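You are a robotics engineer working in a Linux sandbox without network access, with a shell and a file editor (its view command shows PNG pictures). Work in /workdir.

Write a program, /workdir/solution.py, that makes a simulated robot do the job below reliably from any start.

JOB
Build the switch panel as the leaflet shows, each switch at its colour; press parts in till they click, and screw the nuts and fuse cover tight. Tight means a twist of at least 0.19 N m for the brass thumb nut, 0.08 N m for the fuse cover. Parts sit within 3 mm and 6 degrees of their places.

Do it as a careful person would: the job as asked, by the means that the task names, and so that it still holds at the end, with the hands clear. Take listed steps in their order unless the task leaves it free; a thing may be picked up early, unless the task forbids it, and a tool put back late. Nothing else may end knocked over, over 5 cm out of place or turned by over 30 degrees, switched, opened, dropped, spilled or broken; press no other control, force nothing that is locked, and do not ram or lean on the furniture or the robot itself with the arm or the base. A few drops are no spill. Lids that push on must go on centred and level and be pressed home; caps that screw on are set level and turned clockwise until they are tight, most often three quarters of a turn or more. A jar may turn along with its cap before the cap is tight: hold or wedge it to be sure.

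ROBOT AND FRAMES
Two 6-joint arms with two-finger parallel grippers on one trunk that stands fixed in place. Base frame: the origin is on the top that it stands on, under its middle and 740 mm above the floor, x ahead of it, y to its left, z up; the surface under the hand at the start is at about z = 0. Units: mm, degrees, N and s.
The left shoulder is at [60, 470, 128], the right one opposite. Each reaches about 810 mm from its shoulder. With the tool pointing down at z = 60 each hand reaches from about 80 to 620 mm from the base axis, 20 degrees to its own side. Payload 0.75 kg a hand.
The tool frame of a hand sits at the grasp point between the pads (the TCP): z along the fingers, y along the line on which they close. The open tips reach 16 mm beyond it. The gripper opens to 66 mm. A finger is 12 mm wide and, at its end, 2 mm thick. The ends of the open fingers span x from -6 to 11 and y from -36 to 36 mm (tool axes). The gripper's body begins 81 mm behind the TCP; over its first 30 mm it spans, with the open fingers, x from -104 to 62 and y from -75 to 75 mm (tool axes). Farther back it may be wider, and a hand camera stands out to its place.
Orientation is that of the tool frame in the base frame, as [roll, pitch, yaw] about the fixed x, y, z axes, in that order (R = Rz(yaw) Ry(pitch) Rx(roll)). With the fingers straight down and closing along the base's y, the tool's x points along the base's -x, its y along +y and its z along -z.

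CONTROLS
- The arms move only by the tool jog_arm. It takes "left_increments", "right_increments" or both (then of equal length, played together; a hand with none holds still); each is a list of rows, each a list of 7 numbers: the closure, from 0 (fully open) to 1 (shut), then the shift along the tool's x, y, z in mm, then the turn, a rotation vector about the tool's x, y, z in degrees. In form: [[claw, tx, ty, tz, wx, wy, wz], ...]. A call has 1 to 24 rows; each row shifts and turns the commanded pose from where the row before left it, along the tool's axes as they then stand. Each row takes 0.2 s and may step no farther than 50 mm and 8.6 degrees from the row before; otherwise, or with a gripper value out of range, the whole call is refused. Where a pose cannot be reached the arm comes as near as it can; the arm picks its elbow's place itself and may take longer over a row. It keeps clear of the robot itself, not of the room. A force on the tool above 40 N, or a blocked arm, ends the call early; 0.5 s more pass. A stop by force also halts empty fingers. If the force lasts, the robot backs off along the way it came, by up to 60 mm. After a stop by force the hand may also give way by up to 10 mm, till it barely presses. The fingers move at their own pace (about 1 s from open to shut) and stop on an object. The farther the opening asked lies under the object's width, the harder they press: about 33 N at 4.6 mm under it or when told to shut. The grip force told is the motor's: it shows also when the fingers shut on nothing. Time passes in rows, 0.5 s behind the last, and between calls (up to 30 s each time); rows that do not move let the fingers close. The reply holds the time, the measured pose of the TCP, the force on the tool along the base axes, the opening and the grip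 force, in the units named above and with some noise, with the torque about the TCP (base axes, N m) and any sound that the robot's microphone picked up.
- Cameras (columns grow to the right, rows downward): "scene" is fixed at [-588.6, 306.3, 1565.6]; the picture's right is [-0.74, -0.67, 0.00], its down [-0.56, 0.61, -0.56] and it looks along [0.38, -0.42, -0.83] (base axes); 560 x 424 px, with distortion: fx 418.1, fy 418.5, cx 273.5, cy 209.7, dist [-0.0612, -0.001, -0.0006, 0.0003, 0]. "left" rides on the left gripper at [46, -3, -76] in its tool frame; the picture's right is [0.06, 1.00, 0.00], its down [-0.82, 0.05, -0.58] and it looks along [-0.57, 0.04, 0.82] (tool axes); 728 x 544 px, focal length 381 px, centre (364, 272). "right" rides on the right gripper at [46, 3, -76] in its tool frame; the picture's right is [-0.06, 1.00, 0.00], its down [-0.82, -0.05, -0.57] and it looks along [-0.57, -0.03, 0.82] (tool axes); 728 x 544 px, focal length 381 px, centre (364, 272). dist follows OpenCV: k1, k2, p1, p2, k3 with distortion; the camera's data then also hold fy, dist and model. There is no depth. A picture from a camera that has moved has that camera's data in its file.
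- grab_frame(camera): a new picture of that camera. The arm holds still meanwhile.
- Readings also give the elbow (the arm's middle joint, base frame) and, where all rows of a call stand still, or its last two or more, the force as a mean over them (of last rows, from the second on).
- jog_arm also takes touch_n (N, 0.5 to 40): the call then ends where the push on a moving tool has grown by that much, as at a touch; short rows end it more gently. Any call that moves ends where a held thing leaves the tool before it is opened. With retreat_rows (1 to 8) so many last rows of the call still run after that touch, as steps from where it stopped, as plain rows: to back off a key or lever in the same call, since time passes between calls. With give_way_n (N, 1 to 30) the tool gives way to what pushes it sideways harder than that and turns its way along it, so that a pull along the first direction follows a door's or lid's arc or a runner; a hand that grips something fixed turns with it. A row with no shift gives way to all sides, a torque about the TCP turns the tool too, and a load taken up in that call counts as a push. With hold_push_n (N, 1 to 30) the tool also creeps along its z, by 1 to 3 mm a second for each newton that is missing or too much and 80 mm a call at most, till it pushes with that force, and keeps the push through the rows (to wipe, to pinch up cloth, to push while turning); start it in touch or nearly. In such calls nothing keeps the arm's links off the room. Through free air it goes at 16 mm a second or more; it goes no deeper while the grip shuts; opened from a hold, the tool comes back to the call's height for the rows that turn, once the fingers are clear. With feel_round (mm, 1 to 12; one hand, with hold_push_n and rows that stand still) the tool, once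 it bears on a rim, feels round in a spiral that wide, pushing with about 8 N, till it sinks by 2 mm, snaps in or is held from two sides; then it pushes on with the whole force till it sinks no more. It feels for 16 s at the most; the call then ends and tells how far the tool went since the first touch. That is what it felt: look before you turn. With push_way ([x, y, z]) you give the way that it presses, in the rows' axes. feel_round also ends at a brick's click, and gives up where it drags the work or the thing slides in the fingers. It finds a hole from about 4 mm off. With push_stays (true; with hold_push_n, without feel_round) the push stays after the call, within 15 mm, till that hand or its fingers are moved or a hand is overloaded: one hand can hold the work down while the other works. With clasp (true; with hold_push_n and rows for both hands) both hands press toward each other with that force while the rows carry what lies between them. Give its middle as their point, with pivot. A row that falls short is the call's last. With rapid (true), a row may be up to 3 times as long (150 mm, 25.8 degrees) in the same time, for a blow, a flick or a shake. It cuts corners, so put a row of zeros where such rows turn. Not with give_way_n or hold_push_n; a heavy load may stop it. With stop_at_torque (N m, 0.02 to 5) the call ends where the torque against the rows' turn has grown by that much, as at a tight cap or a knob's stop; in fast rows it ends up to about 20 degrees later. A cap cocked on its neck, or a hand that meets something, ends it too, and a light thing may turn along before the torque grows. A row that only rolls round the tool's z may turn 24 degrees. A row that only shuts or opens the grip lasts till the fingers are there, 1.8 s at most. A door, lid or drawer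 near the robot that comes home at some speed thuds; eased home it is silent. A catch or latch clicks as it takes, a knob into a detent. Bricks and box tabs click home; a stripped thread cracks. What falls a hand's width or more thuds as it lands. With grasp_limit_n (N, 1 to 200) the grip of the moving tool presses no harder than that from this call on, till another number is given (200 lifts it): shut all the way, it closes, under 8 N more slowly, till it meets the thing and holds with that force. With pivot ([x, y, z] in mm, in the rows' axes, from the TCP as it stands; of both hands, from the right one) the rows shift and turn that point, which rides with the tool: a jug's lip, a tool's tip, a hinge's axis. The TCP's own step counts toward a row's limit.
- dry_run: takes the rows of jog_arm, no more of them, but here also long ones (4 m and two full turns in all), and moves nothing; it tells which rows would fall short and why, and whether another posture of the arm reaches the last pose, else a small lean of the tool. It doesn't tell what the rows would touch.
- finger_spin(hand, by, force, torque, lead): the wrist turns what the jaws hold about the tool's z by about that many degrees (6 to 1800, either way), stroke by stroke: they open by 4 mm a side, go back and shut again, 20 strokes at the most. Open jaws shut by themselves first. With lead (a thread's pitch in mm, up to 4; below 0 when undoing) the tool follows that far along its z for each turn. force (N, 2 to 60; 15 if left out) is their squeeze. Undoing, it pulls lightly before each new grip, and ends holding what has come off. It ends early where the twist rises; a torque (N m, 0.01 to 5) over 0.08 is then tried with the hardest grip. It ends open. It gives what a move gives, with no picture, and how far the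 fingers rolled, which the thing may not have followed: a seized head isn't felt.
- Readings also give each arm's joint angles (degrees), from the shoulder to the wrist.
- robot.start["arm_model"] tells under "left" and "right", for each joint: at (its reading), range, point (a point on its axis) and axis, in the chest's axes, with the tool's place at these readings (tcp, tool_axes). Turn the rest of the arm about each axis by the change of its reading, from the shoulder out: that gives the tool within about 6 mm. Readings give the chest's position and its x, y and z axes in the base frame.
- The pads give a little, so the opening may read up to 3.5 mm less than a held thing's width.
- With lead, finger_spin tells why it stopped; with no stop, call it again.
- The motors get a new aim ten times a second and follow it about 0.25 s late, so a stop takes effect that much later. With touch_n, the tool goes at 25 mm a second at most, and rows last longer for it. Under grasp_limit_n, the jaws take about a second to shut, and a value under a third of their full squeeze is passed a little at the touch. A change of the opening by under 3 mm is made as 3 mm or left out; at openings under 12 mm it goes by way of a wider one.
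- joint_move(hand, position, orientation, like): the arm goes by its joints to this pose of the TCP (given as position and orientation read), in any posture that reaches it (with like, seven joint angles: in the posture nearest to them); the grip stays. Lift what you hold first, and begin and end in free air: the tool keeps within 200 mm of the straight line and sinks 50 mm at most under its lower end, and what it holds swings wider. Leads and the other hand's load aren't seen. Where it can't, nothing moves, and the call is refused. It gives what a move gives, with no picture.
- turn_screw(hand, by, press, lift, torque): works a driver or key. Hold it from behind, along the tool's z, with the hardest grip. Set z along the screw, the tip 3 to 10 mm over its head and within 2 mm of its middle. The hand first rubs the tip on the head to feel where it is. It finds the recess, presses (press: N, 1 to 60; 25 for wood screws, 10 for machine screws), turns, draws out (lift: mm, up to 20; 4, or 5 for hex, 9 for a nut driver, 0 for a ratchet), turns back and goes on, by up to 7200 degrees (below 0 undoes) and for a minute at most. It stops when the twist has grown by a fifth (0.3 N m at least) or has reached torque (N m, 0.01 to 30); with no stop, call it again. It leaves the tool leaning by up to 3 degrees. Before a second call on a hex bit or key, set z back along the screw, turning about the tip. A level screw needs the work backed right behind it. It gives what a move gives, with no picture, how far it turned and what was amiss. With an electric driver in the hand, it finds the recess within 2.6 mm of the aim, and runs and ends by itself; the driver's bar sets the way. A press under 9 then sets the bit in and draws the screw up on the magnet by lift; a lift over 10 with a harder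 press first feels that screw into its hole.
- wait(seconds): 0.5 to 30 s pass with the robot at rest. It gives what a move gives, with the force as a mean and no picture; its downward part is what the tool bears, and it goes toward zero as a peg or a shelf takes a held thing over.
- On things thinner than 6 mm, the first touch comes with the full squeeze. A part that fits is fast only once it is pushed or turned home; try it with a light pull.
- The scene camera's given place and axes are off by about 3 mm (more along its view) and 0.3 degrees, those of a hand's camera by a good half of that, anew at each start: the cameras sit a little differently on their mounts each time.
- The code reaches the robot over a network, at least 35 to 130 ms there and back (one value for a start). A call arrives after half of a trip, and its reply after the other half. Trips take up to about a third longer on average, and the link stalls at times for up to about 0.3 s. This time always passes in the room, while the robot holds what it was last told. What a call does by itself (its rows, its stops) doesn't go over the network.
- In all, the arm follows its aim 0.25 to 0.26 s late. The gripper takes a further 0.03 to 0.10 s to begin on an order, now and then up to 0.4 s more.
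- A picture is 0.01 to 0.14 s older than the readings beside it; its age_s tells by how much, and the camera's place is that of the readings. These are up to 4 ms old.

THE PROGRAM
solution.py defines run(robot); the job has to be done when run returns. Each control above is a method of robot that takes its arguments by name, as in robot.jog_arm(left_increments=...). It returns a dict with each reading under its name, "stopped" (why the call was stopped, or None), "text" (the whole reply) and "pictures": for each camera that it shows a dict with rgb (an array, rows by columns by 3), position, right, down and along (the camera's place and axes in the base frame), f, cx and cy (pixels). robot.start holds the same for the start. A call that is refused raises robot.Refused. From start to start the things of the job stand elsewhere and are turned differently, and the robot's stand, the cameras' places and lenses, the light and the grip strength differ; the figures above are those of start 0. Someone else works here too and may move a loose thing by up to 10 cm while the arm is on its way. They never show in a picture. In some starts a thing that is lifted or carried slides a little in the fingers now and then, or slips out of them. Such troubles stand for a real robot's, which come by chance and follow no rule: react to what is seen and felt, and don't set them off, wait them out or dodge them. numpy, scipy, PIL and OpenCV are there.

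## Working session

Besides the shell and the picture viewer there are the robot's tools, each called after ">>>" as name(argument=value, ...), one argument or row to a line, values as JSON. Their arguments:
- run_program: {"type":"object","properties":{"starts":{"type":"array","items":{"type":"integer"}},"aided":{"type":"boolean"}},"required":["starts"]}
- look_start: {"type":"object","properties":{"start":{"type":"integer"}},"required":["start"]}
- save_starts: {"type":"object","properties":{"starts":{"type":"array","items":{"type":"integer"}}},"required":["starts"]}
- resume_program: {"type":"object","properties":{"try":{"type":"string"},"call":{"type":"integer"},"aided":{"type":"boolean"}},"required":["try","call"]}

Start 0 reads:
t: 0.0
left_position: [333.9, 115.1, 232.8]
left_orientation: [178.9, -0.9, 179.7]
left_contact_force: [0.6, 0.1, 0.8]
left_moment: [-0.01, -0.06, -0.01]
left_finger_gap: 65.9
left_gripper_force: 0.0
left_joint angles: [52.3, 19.4, 0.0, 62.6, 0.0, 99.4, 52.0]
left_elbow: [155.0, 346.0, 391.0]
right_position: [336.0, -249.2, 235.2]
right_orientation: [-179.2, -0.8, -179.8]
right_contact_force: [-0.3, 0.4, 1.0]
right_moment: [0.0, -0.01, -0.03]
right_finger_gap: 65.9
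right_gripper_force: 0.0
right_joint angles: [38.7, -0.4, 0.0, 89.1, -0.1, 92.4, 38.5]
right_elbow: [105.0, -433.8, 428.2]
chest position: [-0.0, 0.1, 128.0]
chest axes: [[1.0, 0.0, 0.0], [0.0, 1.0, 0.0], [0.0, 0.0, 1.0]]
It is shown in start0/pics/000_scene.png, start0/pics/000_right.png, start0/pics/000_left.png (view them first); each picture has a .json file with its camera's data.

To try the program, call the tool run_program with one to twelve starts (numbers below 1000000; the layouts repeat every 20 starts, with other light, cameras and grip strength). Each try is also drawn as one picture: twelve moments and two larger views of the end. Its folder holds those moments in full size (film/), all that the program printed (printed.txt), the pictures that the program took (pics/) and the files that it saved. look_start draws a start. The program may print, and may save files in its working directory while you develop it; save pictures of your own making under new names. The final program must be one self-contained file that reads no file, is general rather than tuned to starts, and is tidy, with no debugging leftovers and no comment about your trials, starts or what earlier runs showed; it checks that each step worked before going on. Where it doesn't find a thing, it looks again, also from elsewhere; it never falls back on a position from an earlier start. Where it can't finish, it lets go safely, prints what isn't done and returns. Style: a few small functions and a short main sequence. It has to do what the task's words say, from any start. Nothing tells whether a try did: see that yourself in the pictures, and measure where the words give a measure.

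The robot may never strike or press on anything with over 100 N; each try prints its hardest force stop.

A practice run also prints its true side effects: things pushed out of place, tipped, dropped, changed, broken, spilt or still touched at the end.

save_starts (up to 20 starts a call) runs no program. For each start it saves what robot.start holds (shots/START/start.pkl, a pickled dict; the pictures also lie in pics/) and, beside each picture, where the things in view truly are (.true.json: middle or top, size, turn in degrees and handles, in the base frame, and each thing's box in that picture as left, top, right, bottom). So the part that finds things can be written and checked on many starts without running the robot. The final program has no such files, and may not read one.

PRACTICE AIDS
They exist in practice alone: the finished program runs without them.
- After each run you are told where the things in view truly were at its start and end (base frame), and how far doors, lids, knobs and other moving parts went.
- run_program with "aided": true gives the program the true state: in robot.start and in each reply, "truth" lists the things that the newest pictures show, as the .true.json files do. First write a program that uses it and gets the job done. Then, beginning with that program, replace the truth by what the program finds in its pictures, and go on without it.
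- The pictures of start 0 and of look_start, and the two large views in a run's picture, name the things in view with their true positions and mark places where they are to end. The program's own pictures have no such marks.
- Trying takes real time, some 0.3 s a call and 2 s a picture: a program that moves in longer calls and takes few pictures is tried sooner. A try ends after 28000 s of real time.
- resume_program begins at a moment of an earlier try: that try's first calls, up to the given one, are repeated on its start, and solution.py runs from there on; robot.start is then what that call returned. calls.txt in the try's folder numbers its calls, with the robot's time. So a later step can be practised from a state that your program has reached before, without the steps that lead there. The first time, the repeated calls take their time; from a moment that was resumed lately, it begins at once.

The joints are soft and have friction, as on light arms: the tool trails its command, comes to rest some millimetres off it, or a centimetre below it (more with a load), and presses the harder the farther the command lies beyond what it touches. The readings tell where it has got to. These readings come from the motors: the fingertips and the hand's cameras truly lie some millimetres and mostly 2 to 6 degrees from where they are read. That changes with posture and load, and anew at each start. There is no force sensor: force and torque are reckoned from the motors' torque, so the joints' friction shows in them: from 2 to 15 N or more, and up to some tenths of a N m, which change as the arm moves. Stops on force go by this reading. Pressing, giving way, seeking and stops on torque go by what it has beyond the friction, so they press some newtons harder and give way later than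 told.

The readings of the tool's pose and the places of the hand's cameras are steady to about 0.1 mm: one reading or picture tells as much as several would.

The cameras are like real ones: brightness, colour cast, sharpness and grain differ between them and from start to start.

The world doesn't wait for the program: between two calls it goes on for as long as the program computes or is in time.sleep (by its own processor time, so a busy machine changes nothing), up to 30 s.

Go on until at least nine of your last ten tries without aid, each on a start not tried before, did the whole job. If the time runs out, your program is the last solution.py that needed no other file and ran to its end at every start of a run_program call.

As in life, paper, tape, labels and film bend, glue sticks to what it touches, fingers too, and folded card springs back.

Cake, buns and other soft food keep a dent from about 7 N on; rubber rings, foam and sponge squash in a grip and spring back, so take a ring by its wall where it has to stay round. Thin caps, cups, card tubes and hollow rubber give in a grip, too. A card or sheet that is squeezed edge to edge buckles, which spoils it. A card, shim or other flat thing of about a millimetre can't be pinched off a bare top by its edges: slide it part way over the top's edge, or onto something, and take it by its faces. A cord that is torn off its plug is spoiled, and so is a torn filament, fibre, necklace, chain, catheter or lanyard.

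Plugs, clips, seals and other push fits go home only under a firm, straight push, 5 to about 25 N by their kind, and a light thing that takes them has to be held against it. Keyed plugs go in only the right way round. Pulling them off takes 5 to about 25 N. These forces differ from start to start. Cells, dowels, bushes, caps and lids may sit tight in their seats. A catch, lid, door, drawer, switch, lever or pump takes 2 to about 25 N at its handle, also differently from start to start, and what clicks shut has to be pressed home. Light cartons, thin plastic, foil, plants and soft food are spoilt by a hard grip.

```bash
cd /workdir; ls -laR . | head -50; cat start0/pics/*.json; nproc; free -g; python3 -c "import cv2,scipy,numpy;print(cv2.__version__,scipy.__version__,numpy.__version__)"
```

```text
.:
total 16
drwxr-xr-x  4 agent agent 4096 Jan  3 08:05 .
drwxr-xr-x 22 root  root  4096 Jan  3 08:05 ..
drwxr-xr-x  2 agent agent 4096 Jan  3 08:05 pics
drwxr-xr-x  3 agent agent 4096 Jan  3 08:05 start0

./pics:
total 8
drwxr-xr-x 2 agent agent 4096 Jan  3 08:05 .
drwxr-xr-x 4 agent agent 4096 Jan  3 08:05 ..

./start0:
total 12
drwxr-xr-x 3 agent agent 4096 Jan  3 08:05 .
drwxr-xr-x 4 agent agent 4096 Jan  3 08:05 ..
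drwxr-xr-x 2 agent agent 4096 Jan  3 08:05 pics

./start0/pics:
total 1284
drwxr-xr-x 2 agent agent   4096 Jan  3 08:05 .
drwxr-xr-x 3 agent agent   4096 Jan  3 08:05 ..
-rw-r--r-- 1 agent agent    194 Jan  1  1970 000_left.json
-rw-r--r-- 1 agent agent 548060 Jan  1  1970 000_left.png
-rw-r--r-- 1 agent agent    198 Jan  1  1970 000_right.json
-rw-r--r-- 1 agent agent 413175 Jan  1  1970 000_right.png
-rw-r--r-- 1 agent agent    276 Jan  1  1970 000_scene.json
-rw-r--r-- 1 agent agent 329137 Jan  1  1970 000_scene.png
{"position": [287.7, 112.1, 310.4], "right": [-0.0552, 0.9983, 0.0208], "down": [0.8247, 0.034, 0.5646], "along": [0.5629, 0.0483, -0.8251], "f": 381.4, "cx": 364.0, "cy": 272.0, "age_s": 0.122}{"position": [290.9, -244.0, 310.1], "right": [0.0554, 0.9983, -0.0143], "down": [0.8242, -0.0376, 0.5651], "along": [0.5636, -0.0431, -0.8249], "f": 381.4, "cx": 364.0, "cy": 272.0, "age_s": 0.127}{"position": [-588.6, 306.3, 1565.6], "right": [-0.7421, -0.6703, 0.0], "down": [-0.5555, 0.615, -0.5597], "along": [0.3752, -0.4154, -0.8287], "f": 418.1, "cx": 273.5, "cy": 209.7, "fy": 418.5, "dist": [-0.0612, -0.001, -0.0006, 0.0003, 0], "model": "radial", "age_s": 0.117}2
               total        used        free      shared  buff/cache   available
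Mem:               3           0           3           0           0           3
Swap:              0           0           0
4.12.0 1.16.1 2.3.5
```

View /workdir/start0/pics/000_scene.png

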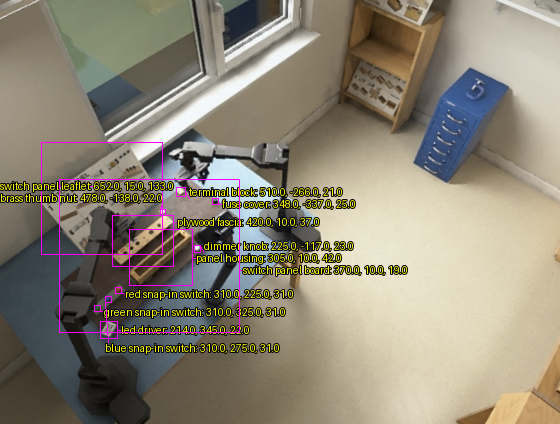

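View /workdir/start0/pics/000_right.png

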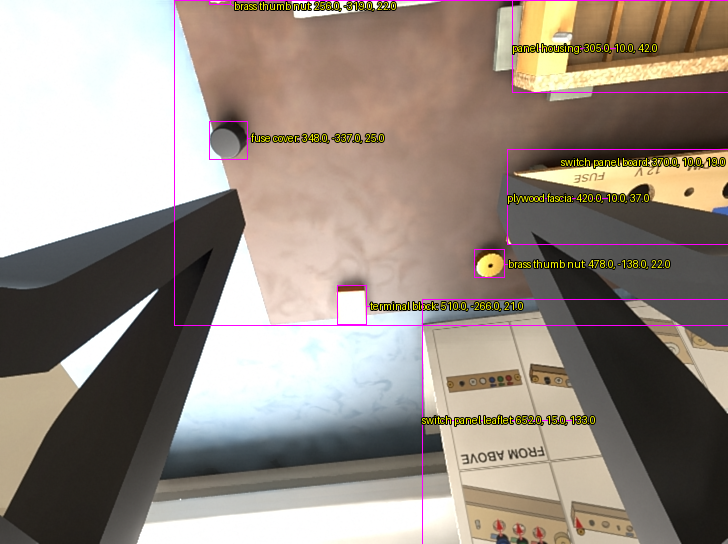

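View /workdir/start0/pics/000_left.png

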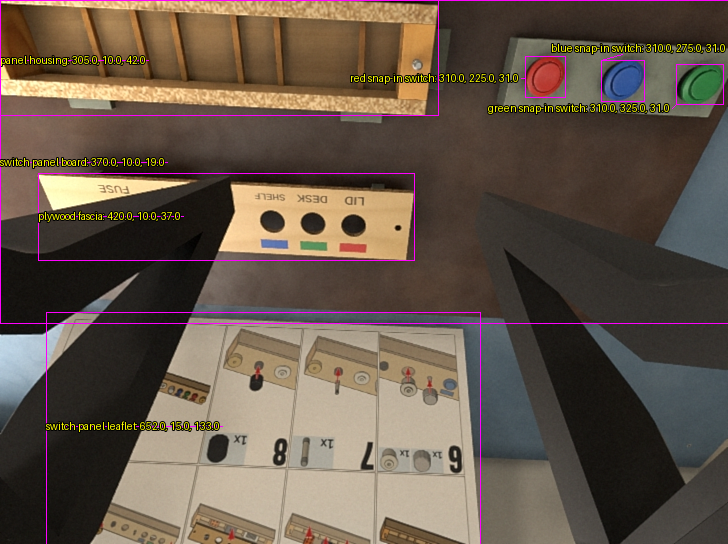

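>>> save_starts(
  starts=[0,1,2,3,4,5,6,7,8,9,10,11,12,13,14,15,16,17,18,19],
)

```text
shots/0: start.pkl, pics/000_scene.true.json, pics/000_right.true.json, pics/000_left.true.json
shots/1: start.pkl, pics/000_scene.true.json, pics/000_right.true.json, pics/000_left.true.json
shots/2: start.pkl, pics/000_scene.true.json, pics/000_right.true.json, pics/000_left.true.json
shots/3: start.pkl, pics/000_scene.true.json, pics/000_right.true.json, pics/000_left.true.json
shots/4: start.pkl, pics/000_scene.true.json, pics/000_right.true.json, pics/000_left.true.json
shots/5: start.pkl, pics/000_scene.true.json, pics/000_right.true.json, pics/000_left.true.json
shots/6: start.pkl, pics/000_scene.true.json, pics/000_right.true.json, pics/000_left.true.json
shots/7: start.pkl, pics/000_scene.true.json, pics/000_right.true.json, pics/000_left.true.json
shots/8: start.pkl, pics/000_scene.true.json, pics/000_right.true.json, pics/000_left.true.json
shots/9: start.pkl, pics/000_scene.true.json, pics/000_right.true.json, pics/000_left.true.json
shots/10: start.pkl, pics/000_scene.true.json, pics/000_right.true.json, pics/000_left.true.json
shots/11: start.pkl, pics/000_scene.true.json, pics/000_right.true.json, pics/000_left.true.json
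shots/12: start.pkl, pics/000_scene.true.json, pics/000_right.true.json, pics/000_left.true.json
shots/13: start.pkl, pics/000_scene.true.json, pics/000_right.true.json, pics/000_left.true.json
shots/14: start.pkl, pics/000_scene.true.json, pics/000_right.true.json, pics/000_left.true.json
shots/15: start.pkl, pics/000_scene.true.json, pics/000_right.true.json, pics/000_left.true.json
shots/16: start.pkl, pics/000_scene.true.json, pics/000_right.true.json, pics/000_left.true.json
shots/17: start.pkl, pics/000_scene.true.json, pics/000_right.true.json, pics/000_left.true.json
shots/18: start.pkl, pics/000_scene.true.json, pics/000_right.true.json, pics/000_left.true.json
shots/19: start.pkl, pics/000_scene.true.json, pics/000_right.true.json, pics/000_left.true.json
```

>>> look_start(
  start=1,
)

```text
t: 0.0
left_position: [339.6, 96.4, 264.7]
left_orientation: [179.0, -0.8, 179.6]
left_contact_force: [0.1, -0.1, -0.2]
left_moment: [0.03, 0.01, 0.04]
left_finger_gap: 65.9
left_gripper_force: 0.1
left_joint angles: [53.2, 26.3, 0.0, 45.5, 0.1, 109.5, 52.8]
left_elbow: [172.0, 321.0, 371.1]
right_position: [309.7, -167.9, 234.0]
right_orientation: [-179.1, -0.9, -179.6]
right_contact_force: [0.1, 0.6, 0.2]
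right_moment: [0.0, 0.02, 0.06]
right_finger_gap: 65.9
right_gripper_force: 0.0
right_joint angles: [50.4, 7.2, 0.0, 79.8, 0.1, 94.3, 49.9]
right_elbow: [122.1, -394.9, 417.8]
chest position: [-0.0, -0.0, 128.0]
chest axes: [[1.0, 0.0004, 0.0], [-0.0004, 1.0, 0.0], [0.0, 0.0, 1.0]]
pictures: runs/002_start1/pics/000_scene.png, runs/002_start1/pics/000_right.png, runs/002_start1/pics/000_left.png
```

```bash
cd /workdir; cat shots/0/pics/000_scene.true.json; echo; cat shots/0/pics/000_right.true.json; echo; cat shots/0/pics/000_left.true.json; echo; python3 -c "
import pickle
d=pickle.load(open('shots/0/start.pkl','rb'))
for k,v in d.items():
    if k!='pictures': print(k,repr(v))
for k,v in d['pictures'].items(): print(k,{a:(b if a!='rgb' else b.shape) for a,b in v.items()})
"; ls shots/0/pics
```

```text
{"time_s": 0.0, "things": [{"name": "led driver", "centre": [214.0, 345.0, 22.0], "size": [50.0, 38.0, 14.0], "yaw": 113.0, "tilt": 0, "foot_top_z": [15.0, 29.0], "box": [100, 321, 117, 338]}, {"name": "plywood fascia", "centre": [420.0, 10.0, 37.0], "size": [280.0, 58.0, 28.0], "yaw": -90.0, "tilt": 0, "foot_top_z": [23.0, 51.0], "box": [112, 215, 173, 266]}, {"name": "terminal block", "centre": [510.0, -266.0, 21.0], "size": [26.0, 38.0, 11.0], "yaw": 86.0, "tilt": 0, "foot_top_z": [15.0, 26.0], "box": [176, 187, 185, 196]}, {"name": "brass thumb nut", "centre": [478.0, -138.0, 22.0], "size": [24.0, 24.0, 13.0], "yaw": -167.0, "tilt": 0, "foot_top_z": [15.0, 28.0], "box": [160, 209, 165, 215]}, {"name": "brass thumb nut", "centre": [256.0, -319.0, 22.0], "size": [24.0, 24.0, 13.0], "yaw": 83.0, "tilt": 0, "foot_top_z": [15.0, 28.0]}, {"name": "red snap-in switch", "centre": [310.0, 225.0, 31.0], "size": [23.0, 23.0, 25.0], "yaw": -90.0, "tilt": 0, "foot_top_z": [19.0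, 44.0], "box": [115, 287, 121, 293]}, {"name": "green snap-in switch", "centre": [310.0, 325.0, 31.0], "size": [23.0, 23.0, 25.0], "yaw": -90.0, "tilt": 0, "foot_top_z": [19.0, 44.0], "box": [94, 305, 100, 311]}, {"name": "blue snap-in switch", "centre": [310.0, 275.0, 31.0], "size": [23.0, 23.0, 25.0], "yaw": -90.0, "tilt": 0, "foot_top_z": [19.0, 44.0], "box": [105, 296, 111, 302]}, {"name": "dimmer knob", "centre": [225.0, -117.0, 23.0], "size": [24.0, 24.0, 16.0], "yaw": -147.0, "tilt": 0, "foot_top_z": [15.0, 31.0], "box": [194, 245, 200, 252]}, {"name": "fuse cover", "centre": [348.0, -337.0, 25.0], "size": [22.0, 22.0, 20.0], "yaw": 17.0, "tilt": 0, "foot_top_z": [15.0, 35.0], "box": [212, 198, 218, 204]}, {"name": "panel housing", "centre": [305.0, 10.0, 42.0], "size": [280.0, 58.0, 53.0], "yaw": -90.0, "tilt": 0, "foot_top_z": [15.0, 68.0], "box": [129, 229, 192, 285]}, {"name": "switch panel board", "centre": [370.0, 10.0, 19.0], "size": [720.0, 320.0, 37.0], "yaw": -90.0, "tilt": 0, "foot_top_z": [0.0, 37.0], "box": [59, 179, 239, 332]}, {"name": "switch panel leaflet", "centre": [652.0, 15.0, 133.0], "size": [420.0, 193.0, 265.0], "yaw": -89.0, "tilt": 0, "foot_top_z": [0.0, 265.0], "box": [41, 142, 162, 254]}]}
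{"time_s": 0.0, "things": [{"name": "led driver", "centre": [214.0, 345.0, 22.0], "size": [50.0, 38.0, 14.0], "yaw": 113.0, "tilt": 0, "foot_top_z": [15.0, 29.0]}, {"name": "plywood fascia", "centre": [420.0, 10.0, 37.0], "size": [280.0, 58.0, 28.0], "yaw": -90.0, "tilt": 0, "foot_top_z": [23.0, 51.0], "box": [507, 149, 728, 244]}, {"name": "terminal block", "centre": [510.0, -266.0, 21.0], "size": [26.0, 38.0, 11.0], "yaw": 86.0, "tilt": 0, "foot_top_z": [15.0, 26.0], "box": [337, 285, 366, 324]}, {"name": "brass thumb nut", "centre": [478.0, -138.0, 22.0], "size": [24.0, 24.0, 13.0], "yaw": -167.0, "tilt": 0, "foot_top_z": [15.0, 28.0], "box": [474, 249, 504, 277]}, {"name": "brass thumb nut", "centre": [256.0, -319.0, 22.0], "size": [24.0, 24.0, 13.0], "yaw": 83.0, "tilt": 0, "foot_top_z": [15.0, 28.0], "box": [209, 0, 230, 4]}, {"name": "red snap-in switch", "centre": [310.0, 225.0, 31.0], "size": [23.0, 23.0, 25.0], "yaw": -90.0, "tilt": 0, "foot_top_z": [19.0, 44.0]}, {"name": "green snap-in switch", "centre": [310.0, 325.0, 31.0], "size": [23.0, 23.0, 25.0], "yaw": -90.0, "tilt": 0, "foot_top_z": [19.0, 44.0]}, {"name": "blue snap-in switch", "centre": [310.0, 275.0, 31.0], "size": [23.0, 23.0, 25.0], "yaw": -90.0, "tilt": 0, "foot_top_z": [19.0, 44.0]}, {"name": "dimmer knob", "centre": [225.0, -117.0, 23.0], "size": [24.0, 24.0, 16.0], "yaw": -147.0, "tilt": 0, "foot_top_z": [15.0, 31.0]}, {"name": "fuse cover", "centre": [348.0, -337.0, 25.0], "size": [22.0, 22.0, 20.0], "yaw": 17.0, "tilt": 0, "foot_top_z": [15.0, 35.0], "box": [209, 121, 247, 159]}, {"name": "panel housing", "centre": [305.0, 10.0, 42.0], "size": [280.0, 58.0, 53.0], "yaw": -90.0, "tilt": 0, "foot_top_z": [15.0, 68.0], "box": [512, 0, 728, 92]}, {"name": "switch panel board", "centre": [370.0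, 10.0, 19.0], "size": [720.0, 320.0, 37.0], "yaw": -90.0, "tilt": 0, "foot_top_z": [0.0, 37.0], "box": [174, 0, 728, 325]}, {"name": "switch panel leaflet", "centre": [652.0, 15.0, 133.0], "size": [420.0, 193.0, 265.0], "yaw": -89.0, "tilt": 0, "foot_top_z": [0.0, 265.0], "box": [422, 299, 728, 544]}]}
{"time_s": 0.0, "things": [{"name": "led driver", "centre": [214.0, 345.0, 22.0], "size": [50.0, 38.0, 14.0], "yaw": 113.0, "tilt": 0, "foot_top_z": [15.0, 29.0]}, {"name": "plywood fascia", "centre": [420.0, 10.0, 37.0], "size": [280.0, 58.0, 28.0], "yaw": -90.0, "tilt": 0, "foot_top_z": [23.0, 51.0], "box": [38, 173, 414, 260]}, {"name": "terminal block", "centre": [510.0, -266.0, 21.0], "size": [26.0, 38.0, 11.0], "yaw": 86.0, "tilt": 0, "foot_top_z": [15.0, 26.0]}, {"name": "brass thumb nut", "centre": [478.0, -138.0, 22.0], "size": [24.0, 24.0, 13.0], "yaw": -167.0, "tilt": 0, "foot_top_z": [15.0, 28.0]}, {"name": "brass thumb nut", "centre": [256.0, -319.0, 22.0], "size": [24.0, 24.0, 13.0], "yaw": 83.0, "tilt": 0, "foot_top_z": [15.0, 28.0]}, {"name": "red snap-in switch", "centre": [310.0, 225.0, 31.0], "size": [23.0, 23.0, 25.0], "yaw": -90.0, "tilt": 0, "foot_top_z": [19.0, 44.0], "box": [525, 56, 565, 97]}, {"name": "green snap-in switch", "centre": [310.0, 325.0, 31.0], "size": [23.0, 23.0, 25.0], "yaw": -90.0, "tilt": 0, "foot_top_z": [19.0, 44.0], "box": [676, 64, 723, 104]}, {"name": "blue snap-in switch", "centre": [310.0, 275.0, 31.0], "size": [23.0, 23.0, 25.0], "yaw": -90.0, "tilt": 0, "foot_top_z": [19.0, 44.0], "box": [601, 60, 644, 101]}, {"name": "dimmer knob", "centre": [225.0, -117.0, 23.0], "size": [24.0, 24.0, 16.0], "yaw": -147.0, "tilt": 0, "foot_top_z": [15.0, 31.0]}, {"name": "fuse cover", "centre": [348.0, -337.0, 25.0], "size": [22.0, 22.0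, 20.0], "yaw": 17.0, "tilt": 0, "foot_top_z": [15.0, 35.0]}, {"name": "panel housing", "centre": [305.0, 10.0, 42.0], "size": [280.0, 58.0, 53.0], "yaw": -90.0, "tilt": 0, "foot_top_z": [15.0, 68.0], "box": [0, 0, 438, 115]}, {"name": "switch panel board", "centre": [370.0, 10.0, 19.0], "size": [720.0, 320.0, 37.0], "yaw": -90.0, "tilt": 0, "foot_top_z": [0.0, 37.0], "box": [0, 0, 728, 323]}, {"name": "switch panel leaflet", "centre": [652.0, 15.0, 133.0], "size": [420.0, 193.0, 265.0], "yaw": -89.0, "tilt": 0, "foot_top_z": [0.0, 265.0], "box": [46, 312, 480, 544]}]}
stopped None
text 't: 0.0\nleft_position: [333.9, 115.1, 232.8]\nleft_orientation: [178.9, -0.9, 179.7]\nleft_contact_force: [0.6, 0.1, 0.8]\nleft_moment: [-0.01, -0.06, -0.01]\nleft_finger_gap: 65.9\nleft_gripper_force: 0.0\nleft_joint angles: [52.3, 19.4, 0.0, 62.6, 0.0, 99.4, 52.0]\nleft_elbow: [155.0, 346.0, 391.0]\nright_position: [336.0, -249.2, 235.2]\nright_orientation: [-179.2, -0.8, -179.8]\nright_contact_force: [-0.3, 0.4, 1.0]\nright_moment: [0.0, -0.01, -0.03]\nright_finger_gap: 65.9\nright_gripper_force: 0.0\nright_joint angles: [38.7, -0.4, 0.0, 89.1, -0.1, 92.4, 38.5]\nright_elbow: [105.0, -433.8, 428.2]\nchest position: [-0.0, 0.1, 128.0]\nchest axes: [[1.0, 0.0, 0.0], [0.0, 1.0, 0.0], [0.0, 0.0, 1.0]]'
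t 0.0
left_position [333.9, 115.1, 232.8]
left_orientation [178.9, -0.9, 179.7]
left_contact_force [0.6, 0.1, 0.8]
left_moment [-0.01, -0.06, -0.01]
left_finger_gap 65.9
left_gripper_force 0.0
left_joint angles [52.3, 19.4, 0.0, 62.6, 0.0, 99.4, 52.0]
left_elbow [155.0, 346.0, 391.0]
right_position [336.0, -249.2, 235.2]
right_orientation [-179.2, -0.8, -179.8]
right_contact_force [-0.3, 0.4, 1.0]
right_moment [0.0, -0.01, -0.03]
right_finger_gap 65.9
right_gripper_force 0.0
right_joint angles [38.7, -0.4, 0.0, 89.1, -0.1, 92.4, 38.5]
right_elbow [105.0, -433.8, 428.2]
chest position [-0.0, 0.1, 128.0]
chest axes [[1.0, 0.0, 0.0], [0.0, 1.0, 0.0], [0.0, 0.0, 1.0]]
arm_model {'left': {'at': [52.35, 19.44, 0.0, 62.61, 0.04, 99.43, 52.03], 'range': [[-175.0, 175.0], [-104.0, 70.0], [0.0, 0.0], [2.0, 178.0], [-175.0, 175.0], [-105.0, 126.0], [-175.0, 175.0]], 'point': [[60.0, 470.0, -48.0], [60.0, 470.0, 0.0], [60.0, 470.0, 0.0], [155.3, 346.5, 263.1], [276.3, 189.7, 290.8], [336.8, 111.3, 304.6], [335.1, 113.3, 199.9]], 'axis': [[0.0, 0.0, -1.0], [0.7917, 0.6108, 0.0], [0.0, 0.0, 0.0], [0.7917, 0.6108, 0.0], [-0.605, 0.7841, -0.1384], [0.7918, 0.6108, -0.0006], [0.0162, -0.02, 0.9997]], 'slides': [False, False, False, False, False, False, False], 'tcp': [333.6, 115.2, 104.9], 'tool_axes': [[-0.9999, 0.0048, 0.0155], [0.0051, 0.9998, 0.0199], [-0.0154, 0.02, -0.9997]]}, 'right': {'at': [38.72, -0.35, 0.0, 89.12, -0.08, 92.41, 38.45], 'range': [[-175.0, 175.0], [-104.0, 70.0], [0.0, 0.0], [2.0, 178.0], [-175.0, 175.0], [-105.0, 126.0], [-175.0, 175.0]], 'point': [[60.0, -470.0, -48.0], [60.0, -470.0, 0.0], [60.0, -470.0, 0.0], [105.0, -433.9, 300.4], [261.0, -308.8, 304.7], [339.0, -246.3, 306.9], [337.4, -247.7, 202.2]], 'axis': [[0.0, 0.0, 1.0], [-0.6255, 0.7802, 0.0], [0.0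, 0.0, 0.0], [-0.6255, 0.7802, 0.0], [0.78, 0.6254, 0.0216], [-0.6255, 0.7802, -0.0015], [-0.015, -0.0139, -0.9998]], 'slides': [False, False, False, False, False, False, False], 'tcp': [336.1, -249.1, 107.2], 'tool_axes': [[-0.9999, -0.0038, 0.0142], [-0.004, 0.9999, -0.0138], [-0.0142, -0.0139, -0.9998]]}}
scene {'position': array([-588.6,  306.3, 1565.6]), 'right': array([-0.7421, -0.6703,  0.    ]), 'down': array([-0.5555,  0.615 , -0.5597]), 'along': array([ 0.3752, -0.4154, -0.8287]), 'f': 418.1, 'cx': 273.5, 'cy': 209.7, 'fy': 418.5, 'dist': array([-0.0612, -0.001 , -0.0006,  0.0003,  0.    ]), 'model': 'radial', 'age_s': 0.117, 'rgb': (424, 560, 3)}
right {'position': array([ 290.9, -244. ,  310.1]), 'right': array([ 0.0554,  0.9983, -0.0143]), 'down': array([ 0.8242, -0.0376,  0.5651]), 'along': array([ 0.5636, -0.0431, -0.8249]), 'f': 381.4, 'cx': 364.0, 'cy': 272.0, 'age_s': 0.127, 'rgb': (544, 728, 3)}
left {'position': array([287.7, 112.1, 310.4]), 'right': array([-0.0552,  0.9983,  0.0208]), 'down': array([0.8247, 0.034 , 0.5646]), 'along': array([ 0.5629,  0.0483, -0.8251]), 'f': 381.4, 'cx': 364.0, 'cy': 272.0, 'age_s': 0.122, 'rgb': (544, 728, 3)}
000_left.json
000_left.png
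000_left.true.json
000_right.json
000_right.png
000_right.true.json
000_scene.json
000_scene.png
000_scene.true.json
```

View /workdir/runs/002_start1/pics/000_left.png

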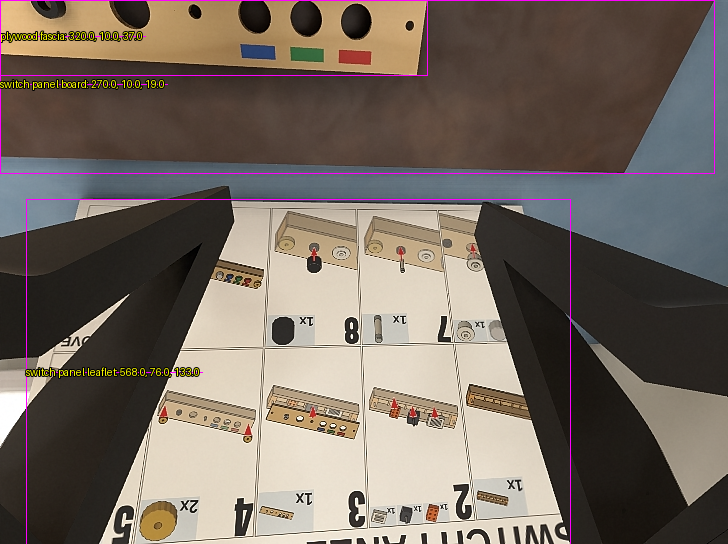

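View /workdir/runs/002_start1/pics/000_right.png

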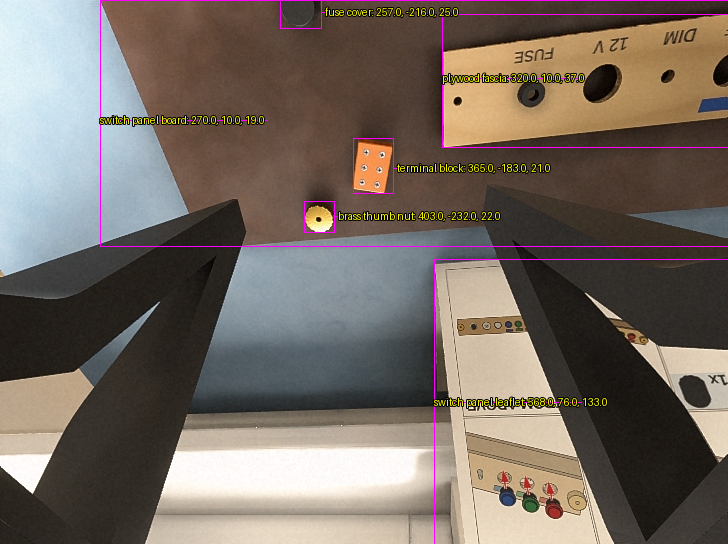

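```bash
cd /workdir; cat > tab.py <<'E'
import json,glob
import pickle
for s in range(20):
    seen={}
    for c in ['scene','left','right']:
        for t in json.load(open(f'shots/{s}/pics/000_{c}.true.json'))['things']:
            seen[(t['name'],tuple(t['centre']))]=t
    d=pickle.load(open(f'shots/{s}/start.pkl','rb'))
    print('==',s,d['left_position'],d['right_position'], d['pictures']['scene']['position'], d['arm_model']['left']['point'][0],d['chest position'])
    print('; '.join(f"{k[0].replace('snap-in ','').replace('switch panel ','')} {[int(x) for x in t['centre'][:2]]} {int(t['yaw'])}" for k,t in sorted(seen.items())))
    for k,t in seen.items():
        ex=set(t)-{'name','centre','size','yaw','tilt','foot_top_z','box'}
        if ex: print(t)
sz={}
for f in glob.glob('shots/*/pics/*.true.json'):
    for t in json.load(open(f))['things']:
        sz.setdefault(t['name'],set()).add((tuple(t['size']),tuple(t['foot_top_z']),t['tilt']))
for k,v in sz.items(): print(k,v)
E
python3 tab.py
```

```text
== 0 [333.9, 115.1, 232.8] [336.0, -249.2, 235.2] [-588.6  306.3 1565.6] [60.0, 470.0, -48.0] [-0.0, 0.1, 128.0]
blue switch [310, 275] -90; brass thumb nut [256, -319] 83; brass thumb nut [478, -138] -167; dimmer knob [225, -117] -147; fuse cover [348, -337] 17; green switch [310, 325] -90; led driver [214, 345] 113; panel housing [305, 10] -90; plywood fascia [420, 10] -90; red switch [310, 225] -90; board [370, 10] -90; leaflet [652, 15] -89; terminal block [510, -266] 86
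== 1 [339.6, 96.4, 264.7] [309.7, -167.9, 234.0] [-1149.    869.5  1215.8] [60.0, 470.0, -48.0] [-0.0, -0.0, 128.0]
blue switch [210, 275] -90; brass thumb nut [403, -232] -101; dimmer knob [72, -190] -115; dimmer unit [91, 271] -55; fuse cover [257, -216] -178; green switch [210, 325] -90; led driver [103, 137] 131; panel housing [205, 10] -90; plywood fascia [320, 10] -90; red switch [210, 225] -90; round outlet [160, -205] -90; board [270, 10] -90; leaflet [568, 76] -90; terminal block [365, -183] -105
== 2 [278.5, 75.5, 269.8] [310.8, -168.1, 274.6] [-1442.6   608.7  1236. ] [60.0, 470.0, -48.0] [-0.0, 0.0, 127.9]
blue switch [260, 275] -90; brass thumb nut [174, 61] 29; brass thumb nut [454, -129] -60; dimmer knob [425, -187] -96; dimmer unit [437, 43] 62; fuse cover [386, -385] 143; green switch [260, 325] -90; led driver [462, 271] 5; panel housing [255, 10] -90; plywood fascia [370, 10] -90; red switch [260, 225] -90; round outlet [210, -205] -90; board [320, 10] -90; leaflet [620, 6] -91; terminal block [304, -256] -118
== 3 [319.7, 150.6, 233.6] [323.7, -138.0, 233.7] [-125.9 1161.4  367.4] [60.0, 470.0, -48.0] [-0.1, -0.0, 127.9]
blue switch [260, 275] -90; brass thumb nut [391, -319] 7; brass thumb nut [441, -320] 83; dimmer knob [129, -121] -135; dimmer unit [437, 31] -97; fuse cover [408, -177] -18; green switch [260, 325] -90; led driver [197, 355] 36; panel housing [255, 10] -90; plywood fascia [370, 10] -90; red switch [260, 225] -90; board [320, 10] -90; leaflet [603, 17] -94; terminal block [290, -342] -21
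== 4 [275.8, 87.6, 281.6] [297.5, -191.3, 268.4] [-730.   452.9 1277.3] [60.0, 470.0, -48.0] [-0.1, -0.2, 128.1]
blue switch [310, 275] -90; brass thumb nut [382, -185] 35; brass thumb nut [490, -308] 58; dimmer knob [238, -45] -76; dimmer unit [235, 73] 164; fuse [260, -258] -90; green switch [310, 325] -90; led driver [485, 76] -86; panel housing [305, 10] -90; plywood fascia [420, 10] -90; red switch [310, 225] -90; round outlet [260, -205] -90; board [370, 10] -90; leaflet [673, -53] -91; terminal block [196, -345] -89
== 5 [332.7, 117.1, 233.4] [334.4, -250.8, 259.2] [-423.4  739.8 1158. ] [60.0, 470.0, -48.0] [0.1, -0.1, 127.9]
blue switch [310, 275] -90; brass thumb nut [282, -159] 174; brass thumb nut [481, -74] 80; dimmer knob [321, -245] 23; dimmer unit [373, 342] -168; fuse cover [464, -251] -79; green switch [310, 325] -90; led driver [221, 97] -173; panel housing [305, 10] -90; plywood fascia [420, 10] -90; red switch [310, 225] -90; round outlet [260, -205] -90; board [370, 10] -90; leaflet [656, -63] -87; terminal block [232, -340] -76
== 6 [276.9, 80.2, 276.0] [275.1, -222.9, 323.2] [-256.1 1062.4  569.4] [60.0, 470.0, -48.0] [0.1, 0.0, 127.9]
blue switch [310, 225] -90; brass thumb nut [176, -224] 0; brass thumb nut [281, -409] 121; dimmer knob [498, -230] 97; dimmer unit [295, 342] -180; fuse [260, -308] -90; fuse cover [216, -317] 101; green switch [310, 275] -90; led driver [486, 275] 161; panel housing [305, -40] -90; plywood fascia [420, -40] -90; red switch [310, 175] -90; round outlet [260, -255] -90; board [370, -40] -90; terminal block [366, -382] 1
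== 7 [350.2, 40.9, 232.6] [297.3, -190.7, 278.0] [-279.1  579.4 1370.3] [60.0, 470.0, -48.0] [0.0, -0.1, 127.9]
blue switch [310, 225] -90; brass thumb nut [491, -233] 39; brass thumb nut [513, -161] 2; dimmer knob [475, -60] 9; dimmer unit [374, 310] -88; fuse [260, -308] -90; fuse cover [240, -378] -34; green switch [310, 275] -90; led driver [471, 217] -45; panel housing [305, -40] -90; plywood fascia [420, -40] -90; red switch [310, 175] -90; round outlet [260, -255] -90; board [370, -40] -90; leaflet [658, -69] -91; terminal block [347, -360] 84
== 8 [378.6, 244.8, 234.6] [329.6, -122.0, 233.4] [-349.5  369.6 1155.7] [60.0, 470.0, -48.0] [-0.1, 0.1, 128.0]
blue switch [210, 275] -90; brass thumb nut [116, -3] -30; brass thumb nut [396, 58] -15; dimmer knob [358, -257] 38; dimmer unit [395, 238] -127; fuse cover [368, -170] -148; green switch [210, 325] -90; led driver [331, 337] -80; panel housing [205, 10] -90; plywood fascia [320, 10] -90; red switch [210, 225] -90; round outlet [160, -205] -90; board [270, 10] -90; leaflet [557, 44] -91; terminal block [106, -332] -64
== 9 [343.2, 81.0, 232.9] [427.1, -340.2, 234.6] [-743.3  692.8 1062.3] [60.0, 470.0, -48.0] [0.1, -0.0, 128.1]
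blue switch [210, 275] -90; brass thumb nut [97, -275] 165; brass thumb nut [333, -319] -72; dimmer knob [118, -95] -52; dimmer unit [406, 181] 150; fuse cover [144, -293] 115; green switch [210, 325] -90; led driver [138, 318] -60; panel housing [205, 10] -90; plywood fascia [320, 10] -90; red switch [210, 225] -90; board [270, 10] -90; leaflet [551, 38] -92; terminal block [133, 43] 113
== 10 [348.5, 53.8, 232.2] [278.9, -218.2, 293.2] [-427.2 1052.4 1384.7] [60.0, 470.0, -48.0] [-0.1, -0.0, 128.0]
blue switch [310, 225] -90; brass thumb nut [212, -303] 159; brass thumb nut [506, -54] 44; dimmer knob [326, -343] 22; dimmer unit [391, 235] 97; fuse [260, -308] -90; fuse cover [302, -251] -93; green switch [310, 275] -90; led driver [478, 265] -164; panel housing [305, -40] -90; plywood fascia [420, -40] -90; red switch [310, 175] -90; round outlet [260, -255] -90; board [370, -40] -90; leaflet [668, 8] -87; terminal block [205, -152] 120
== 11 [336.5, 107.5, 233.2] [304.9, -177.2, 234.0] [-545.5  568.2 1418.8] [60.0, 470.0, -48.0] [-0.0, 0.0, 127.9]
blue switch [210, 275] -90; brass thumb nut [374, -311] -13; brass thumb nut [404, -148] -49; dimmer knob [344, -218] -19; dimmer unit [370, 369] 91; green switch [210, 325] -90; led driver [105, 260] -131; panel housing [205, 10] -90; plywood fascia [320, 10] -90; red switch [210, 225] -90; round outlet [160, -205] -90; board [270, 10] -90; leaflet [560, -10] -87
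== 12 [348.4, 50.9, 232.5] [389.1, -279.9, 234.5] [-117.4  903.   826.7] [60.0, 470.0, -48.0] [-0.1, -0.2, 128.0]
blue switch [310, 225] -90; brass thumb nut [215, -120] 95; brass thumb nut [218, -280] 166; dimmer knob [363, -413] -23; dimmer unit [382, 140] -166; fuse cover [294, -398] 8; green switch [310, 275] -90; panel housing [305, -40] -90; plywood fascia [420, -40] -90; red switch [310, 175] -90; round outlet [260, -255] -90; board [370, -40] -90; leaflet [664, -90] -94; terminal block [490, -34] 137
== 13 [343.4, 78.7, 232.6] [297.6, -190.5, 292.7] [ 99.1 848.5 486.8] [60.0, 470.0, -48.0] [0.0, 0.3, 127.9]
blue switch [310, 325] -90; brass thumb nut [212, 5] -120; brass thumb nut [340, -313] -148; dimmer knob [238, -248] -151; dimmer unit [430, 419] -59; fuse [260, -208] -90; fuse cover [444, -299] -80; green switch [310, 375] -90; led driver [204, 219] 135; panel housing [305, 60] -90; plywood fascia [420, 60] -90; red switch [310, 275] -90; round outlet [260, -155] -90; board [370, 60] -90; leaflet [675, 101] -88; terminal block [498, -157] -52
== 14 [342.3, 85.0, 232.5] [265.8, -110.8, 281.4] [-244.6  935.9 1005.5] [60.0, 470.0, -48.0] [0.1, 0.0, 127.9]
blue switch [310, 275] -90; brass thumb nut [303, -240] -4; brass thumb nut [401, -297] -135; dimmer knob [386, -234] 14; dimmer unit [269, 393] 157; fuse [260, -258] -90; fuse cover [213, -234] -109; green switch [310, 325] -90; led driver [444, 333] 151; panel housing [305, 10] -90; plywood fascia [420, 10] -90; red switch [310, 225] -90; round outlet [260, -205] -90; board [370, 10] -90; leaflet [661, 18] -88; terminal block [198, -89] -4
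== 15 [337.2, 105.1, 265.5] [323.0, -140.3, 234.3] [-405.4  661.3  540. ] [60.0, 470.0, -48.0] [-0.1, -0.1, 127.7]
blue switch [210, 275] -90; brass thumb nut [405, -275] 2; brass thumb nut [413, -213] 3; dimmer knob [225, -308] -5; dimmer unit [143, 246] -160; fuse cover [357, -211] 161; green switch [210, 325] -90; led driver [352, 281] -95; panel housing [205, 10] -90; plywood fascia [320, 10] -90; red switch [210, 225] -90; round outlet [160, -205] -90; board [270, 10] -90; leaflet [566, -47] -91; terminal block [389, 30] -81
== 16 [340.9, 88.4, 233.0] [283.1, -212.8, 289.7] [ -88.1  898.2 1019.9] [60.0, 470.0, -48.0] [-0.1, -0.1, 128.0]
blue switch [310, 225] -90; brass thumb nut [238, -350] -157; brass thumb nut [355, -390] 21; dimmer knob [288, -355] 154; dimmer unit [223, 30] -139; fuse [260, -308] -90; fuse cover [224, -87] 40; green switch [310, 275] -90; led driver [461, 298] 171; panel housing [305, -40] -90; plywood fascia [420, -40] -90; red switch [310, 175] -90; round outlet [260, -255] -90; board [370, -40] -90; leaflet [666, 25] -86; terminal block [496, 60] -177
== 17 [329.4, 125.8, 233.3] [318.2, -150.5, 233.7] [-477.7  584.8  587.4] [60.0, 470.0, -48.0] [0.1, 0.1, 127.8]
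blue switch [260, 225] -90; brass thumb nut [433, -129] -165; brass thumb nut [462, -224] 49; dimmer knob [339, -420] 179; dimmer unit [429, 271] 43; green switch [260, 275] -90; led driver [174, 249] -46; panel housing [255, -40] -90; plywood fascia [370, -40] -90; red switch [260, 175] -90; round outlet [210, -255] -90; board [320, -40] -90; leaflet [615, -19] -84; terminal block [334, -327] -12
== 18 [322.9, 142.3, 234.4] [270.9, -96.4, 276.0] [-295.   275.8 1213.4] [60.0, 470.0, -48.0] [-0.0, -0.0, 128.1]
blue switch [210, 275] -90; brass thumb nut [98, 7] 76; brass thumb nut [395, -213] 93; dimmer knob [120, -125] -173; dimmer unit [160, 340] 164; fuse cover [378, -75] 178; green switch [210, 325] -90; led driver [385, 262] 177; panel housing [205, 10] -90; plywood fascia [320, 10] -90; red switch [210, 225] -90; round outlet [160, -205] -90; board [270, 10] -90; leaflet [573, 86] -87
== 19 [308.8, 172.2, 234.5] [333.9, -111.3, 267.5] [-1113.6   339.7  1138.4] [60.0, 470.0, -48.0] [0.1, 0.1, 128.1]
blue switch [310, 325] -90; dimmer knob [461, -215] 38; dimmer unit [185, 242] 85; fuse cover [500, -38] 62; green switch [310, 375] -90; led driver [364, 265] -62; panel housing [305, 60] -90; plywood fascia [420, 60] -90; red switch [310, 275] -90; round outlet [260, -155] -90; board [370, 60] -90; leaflet [648, 45] -88; terminal block [319, -291] -54
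led driver {((50.0, 38.0, 14.0), (-1.0, 42.0), 29), ((50.0, 38.0, 14.0), (15.0, 29.0), 0), ((50.0, 38.0, 14.0), (-1.0, 39.0), 26), ((50.0, 38.0, 14.0), (-1.0, 40.0), 27)}
dimmer unit {((34.0, 38.0, 51.0), (-1.0, 66.0), 25), ((34.0, 38.0, 51.0), (-1.0, 63.0), 33), ((34.0, 38.0, 51.0), (-1.0, 68.0), 28), ((34.0, 38.0, 51.0), (-1.0, 62.0), 28), ((34.0, 38.0, 51.0), (15.0, 66.0), 0)}
plywood fascia {((280.0, 58.0, 28.0), (23.0, 51.0), 0)}
terminal block {((26.0, 38.0, 11.0), (-1.0, 37.0), 40), ((26.0, 38.0, 11.0), (-1.0, 28.0), 29), ((26.0, 38.0, 11.0), (-1.0, 25.0), 44), ((26.0, 38.0, 11.0), (-1.0, 38.0), 42), ((26.0, 38.0, 11.0), (15.0, 26.0), 0)}
brass thumb nut {((24.0, 24.0, 13.0), (15.0, 28.0), 0), ((24.0, 24.0, 13.0), (0.0, 13.0), 0), ((24.0, 24.0, 13.0), (-6.0, 25.0), 47), ((24.0, 24.0, 13.0), (0.0, 13.0), 180)}
red snap-in switch {((23.0, 23.0, 25.0), (19.0, 44.0), 0)}
green snap-in switch {((23.0, 23.0, 25.0), (19.0, 44.0), 0)}
blue snap-in switch {((23.0, 23.0, 25.0), (19.0, 44.0), 0)}
dimmer knob {((24.0, 24.0, 16.0), (0.0, 16.0), 180), ((24.0, 24.0, 16.0), (-3.0, 26.0), 90), ((24.0, 24.0, 16.0), (15.0, 31.0), 0), ((24.0, 24.0, 16.0), (-4.0, 31.0), 46)}
fuse cover {((22.0, 22.0, 20.0), (15.0, 35.0), 0), ((22.0, 22.0, 20.0), (-5.0, 27.0), 90)}
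panel housing {((280.0, 58.0, 53.0), (15.0, 68.0), 0)}
switch panel board {((720.0, 320.0, 37.0), (0.0, 37.0), 0)}
switch panel leaflet {((420.0, 193.0, 265.0), (0.0, 265.0), 0)}
round outlet {((28.0, 28.0, 24.0), (21.0, 45.0), 0)}
fuse {((6.0, 6.0, 32.0), (19.0, 51.0), 0)}
```

```bash
cd /workdir; cat > tab2.py <<'E'
import json,glob
import pickle
import numpy as np, cv2
tiles=[]
for s in range(20):
    seen={}
    for c in ['scene','left','right']:
        for t in json.load(open(f'shots/{s}/pics/000_{c}.true.json'))['things']:
            seen[(t['name'],tuple(t['centre']))]=t
    b=[t for t in seen.values() if 'board' in t['name']][0]['centre']
    print('==',s,b,len(seen))
    im=np.full((330,500,3),255,np.uint8)
    P=lambda x,y:(int(250-y*.5),int(320-x*.5))
    for k,t in seen.items():
        if t['tilt'] or (t['foot_top_z'][0]<10 and 'panel' not in t['name']): print('   ',t['name'],np.array(t['centre'])-[b[0],b[1],0],t['yaw'],t['tilt'],t['foot_top_z'])
        a=np.radians(t['yaw']);c=np.array(t['centre'][:2]);u=np.array([np.cos(a),np.sin(a)])*t['size'][0]/2;v=np.array([-np.sin(a),np.cos(a)])*t['size'][1]/2
        pts=np.array([P(*(c+i*u+j*v)) for i,j in[(1,1),(1,-1),(-1,-1),(-1,1)]])
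        cv2.polylines(im,[pts],True,(0,0,255) if t['tilt'] else (0,0,0),1)
        cv2.putText(im,t['name'].split()[-1][:4],P(*c),0,.35,(200,0,0),1)
    cv2.putText(im,str(s),(5,20),0,.7,(0,120,0),2)
    cv2.circle(im,P(60,470),8,(0,150,0),2);cv2.circle(im,P(60,-470),8,(0,150,0),2)
    tiles.append(im)
cv2.imwrite('pics/layouts.png',np.vstack([np.hstack(tiles[i*4:i*4+4]) for i in range(5)]))
E
python3 tab2.py
```

```text
== 0 [370.0, 10.0, 19.0] 13
== 1 [270.0, 10.0, 19.0] 14
    led driver [-167.  127.   19.] 131.0 26 [-1.0, 39.0]
    dimmer unit [-179.  261.   34.] -55.0 28 [-1.0, 68.0]
    dimmer knob [-198. -200.    8.] -115.0 180 [0.0, 16.0]
== 2 [320.0, 10.0, 19.0] 15
    fuse cover [  66. -395.   11.] 143.0 90 [-5.0, 27.0]
== 3 [320.0, 10.0, 19.0] 14
    dimmer knob [-191. -131.    8.] -135.0 180 [0.0, 16.0]
== 4 [370.0, 10.0, 19.0] 15
    terminal block [-174. -355.   14.] -89.0 29 [-1.0, 28.0]
== 5 [370.0, 10.0, 19.0] 15
== 6 [370.0, -40.0, 19.0] 15
    dimmer unit [-75. 382.  31.] -180.0 33 [-1.0, 63.0]
    brass thumb nut [ -89. -369.   10.] 121.0 47 [-6.0, 25.0]
    brass thumb nut [-194. -184.    7.] 0.0 180 [0.0, 13.0]
== 7 [370.0, -40.0, 19.0] 16
== 8 [270.0, 10.0, 19.0] 15
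    terminal block [-164. -342.   19.] -64.0 42 [-1.0, 38.0]
== 9 [270.0, 10.0, 19.0] 14
    brass thumb nut [-173. -285.    7.] 165.0 0 [0.0, 13.0]
== 10 [370.0, -40.0, 19.0] 16
    terminal block [-165. -112.   18.] 120.0 40 [-1.0, 37.0]
== 11 [270.0, 10.0, 19.0] 13
    led driver [-165.  250.   20.] -131.0 29 [-1.0, 42.0]
== 12 [370.0, -40.0, 19.0] 14
    dimmer knob [  -7. -373.   13.] -23.0 46 [-4.0, 31.0]
== 13 [370.0, 60.0, 19.0] 16
    led driver [-166.  159.   20.] 135.0 27 [-1.0, 40.0]
    brass thumb nut [ -30. -373.    7.] -148.0 0 [0.0, 13.0]
== 14 [370.0, 10.0, 19.0] 16
    dimmer unit [-101.  383.   33.] 157.0 25 [-1.0, 66.0]
    terminal block [-172.  -99.   12.] -4.0 44 [-1.0, 25.0]
== 15 [270.0, 10.0, 19.0] 15
== 16 [370.0, -40.0, 19.0] 16
== 17 [320.0, -40.0, 19.0] 14
    dimmer knob [  19. -380.   12.] 179.0 90 [-3.0, 26.0]
== 18 [270.0, 10.0, 19.0] 14
    brass thumb nut [-172.   -3.    7.] 76.0 0 [0.0, 13.0]
== 19 [370.0, 60.0, 19.0] 13
    dimmer unit [-185.  182.   31.] 85.0 28 [-1.0, 62.0]
```

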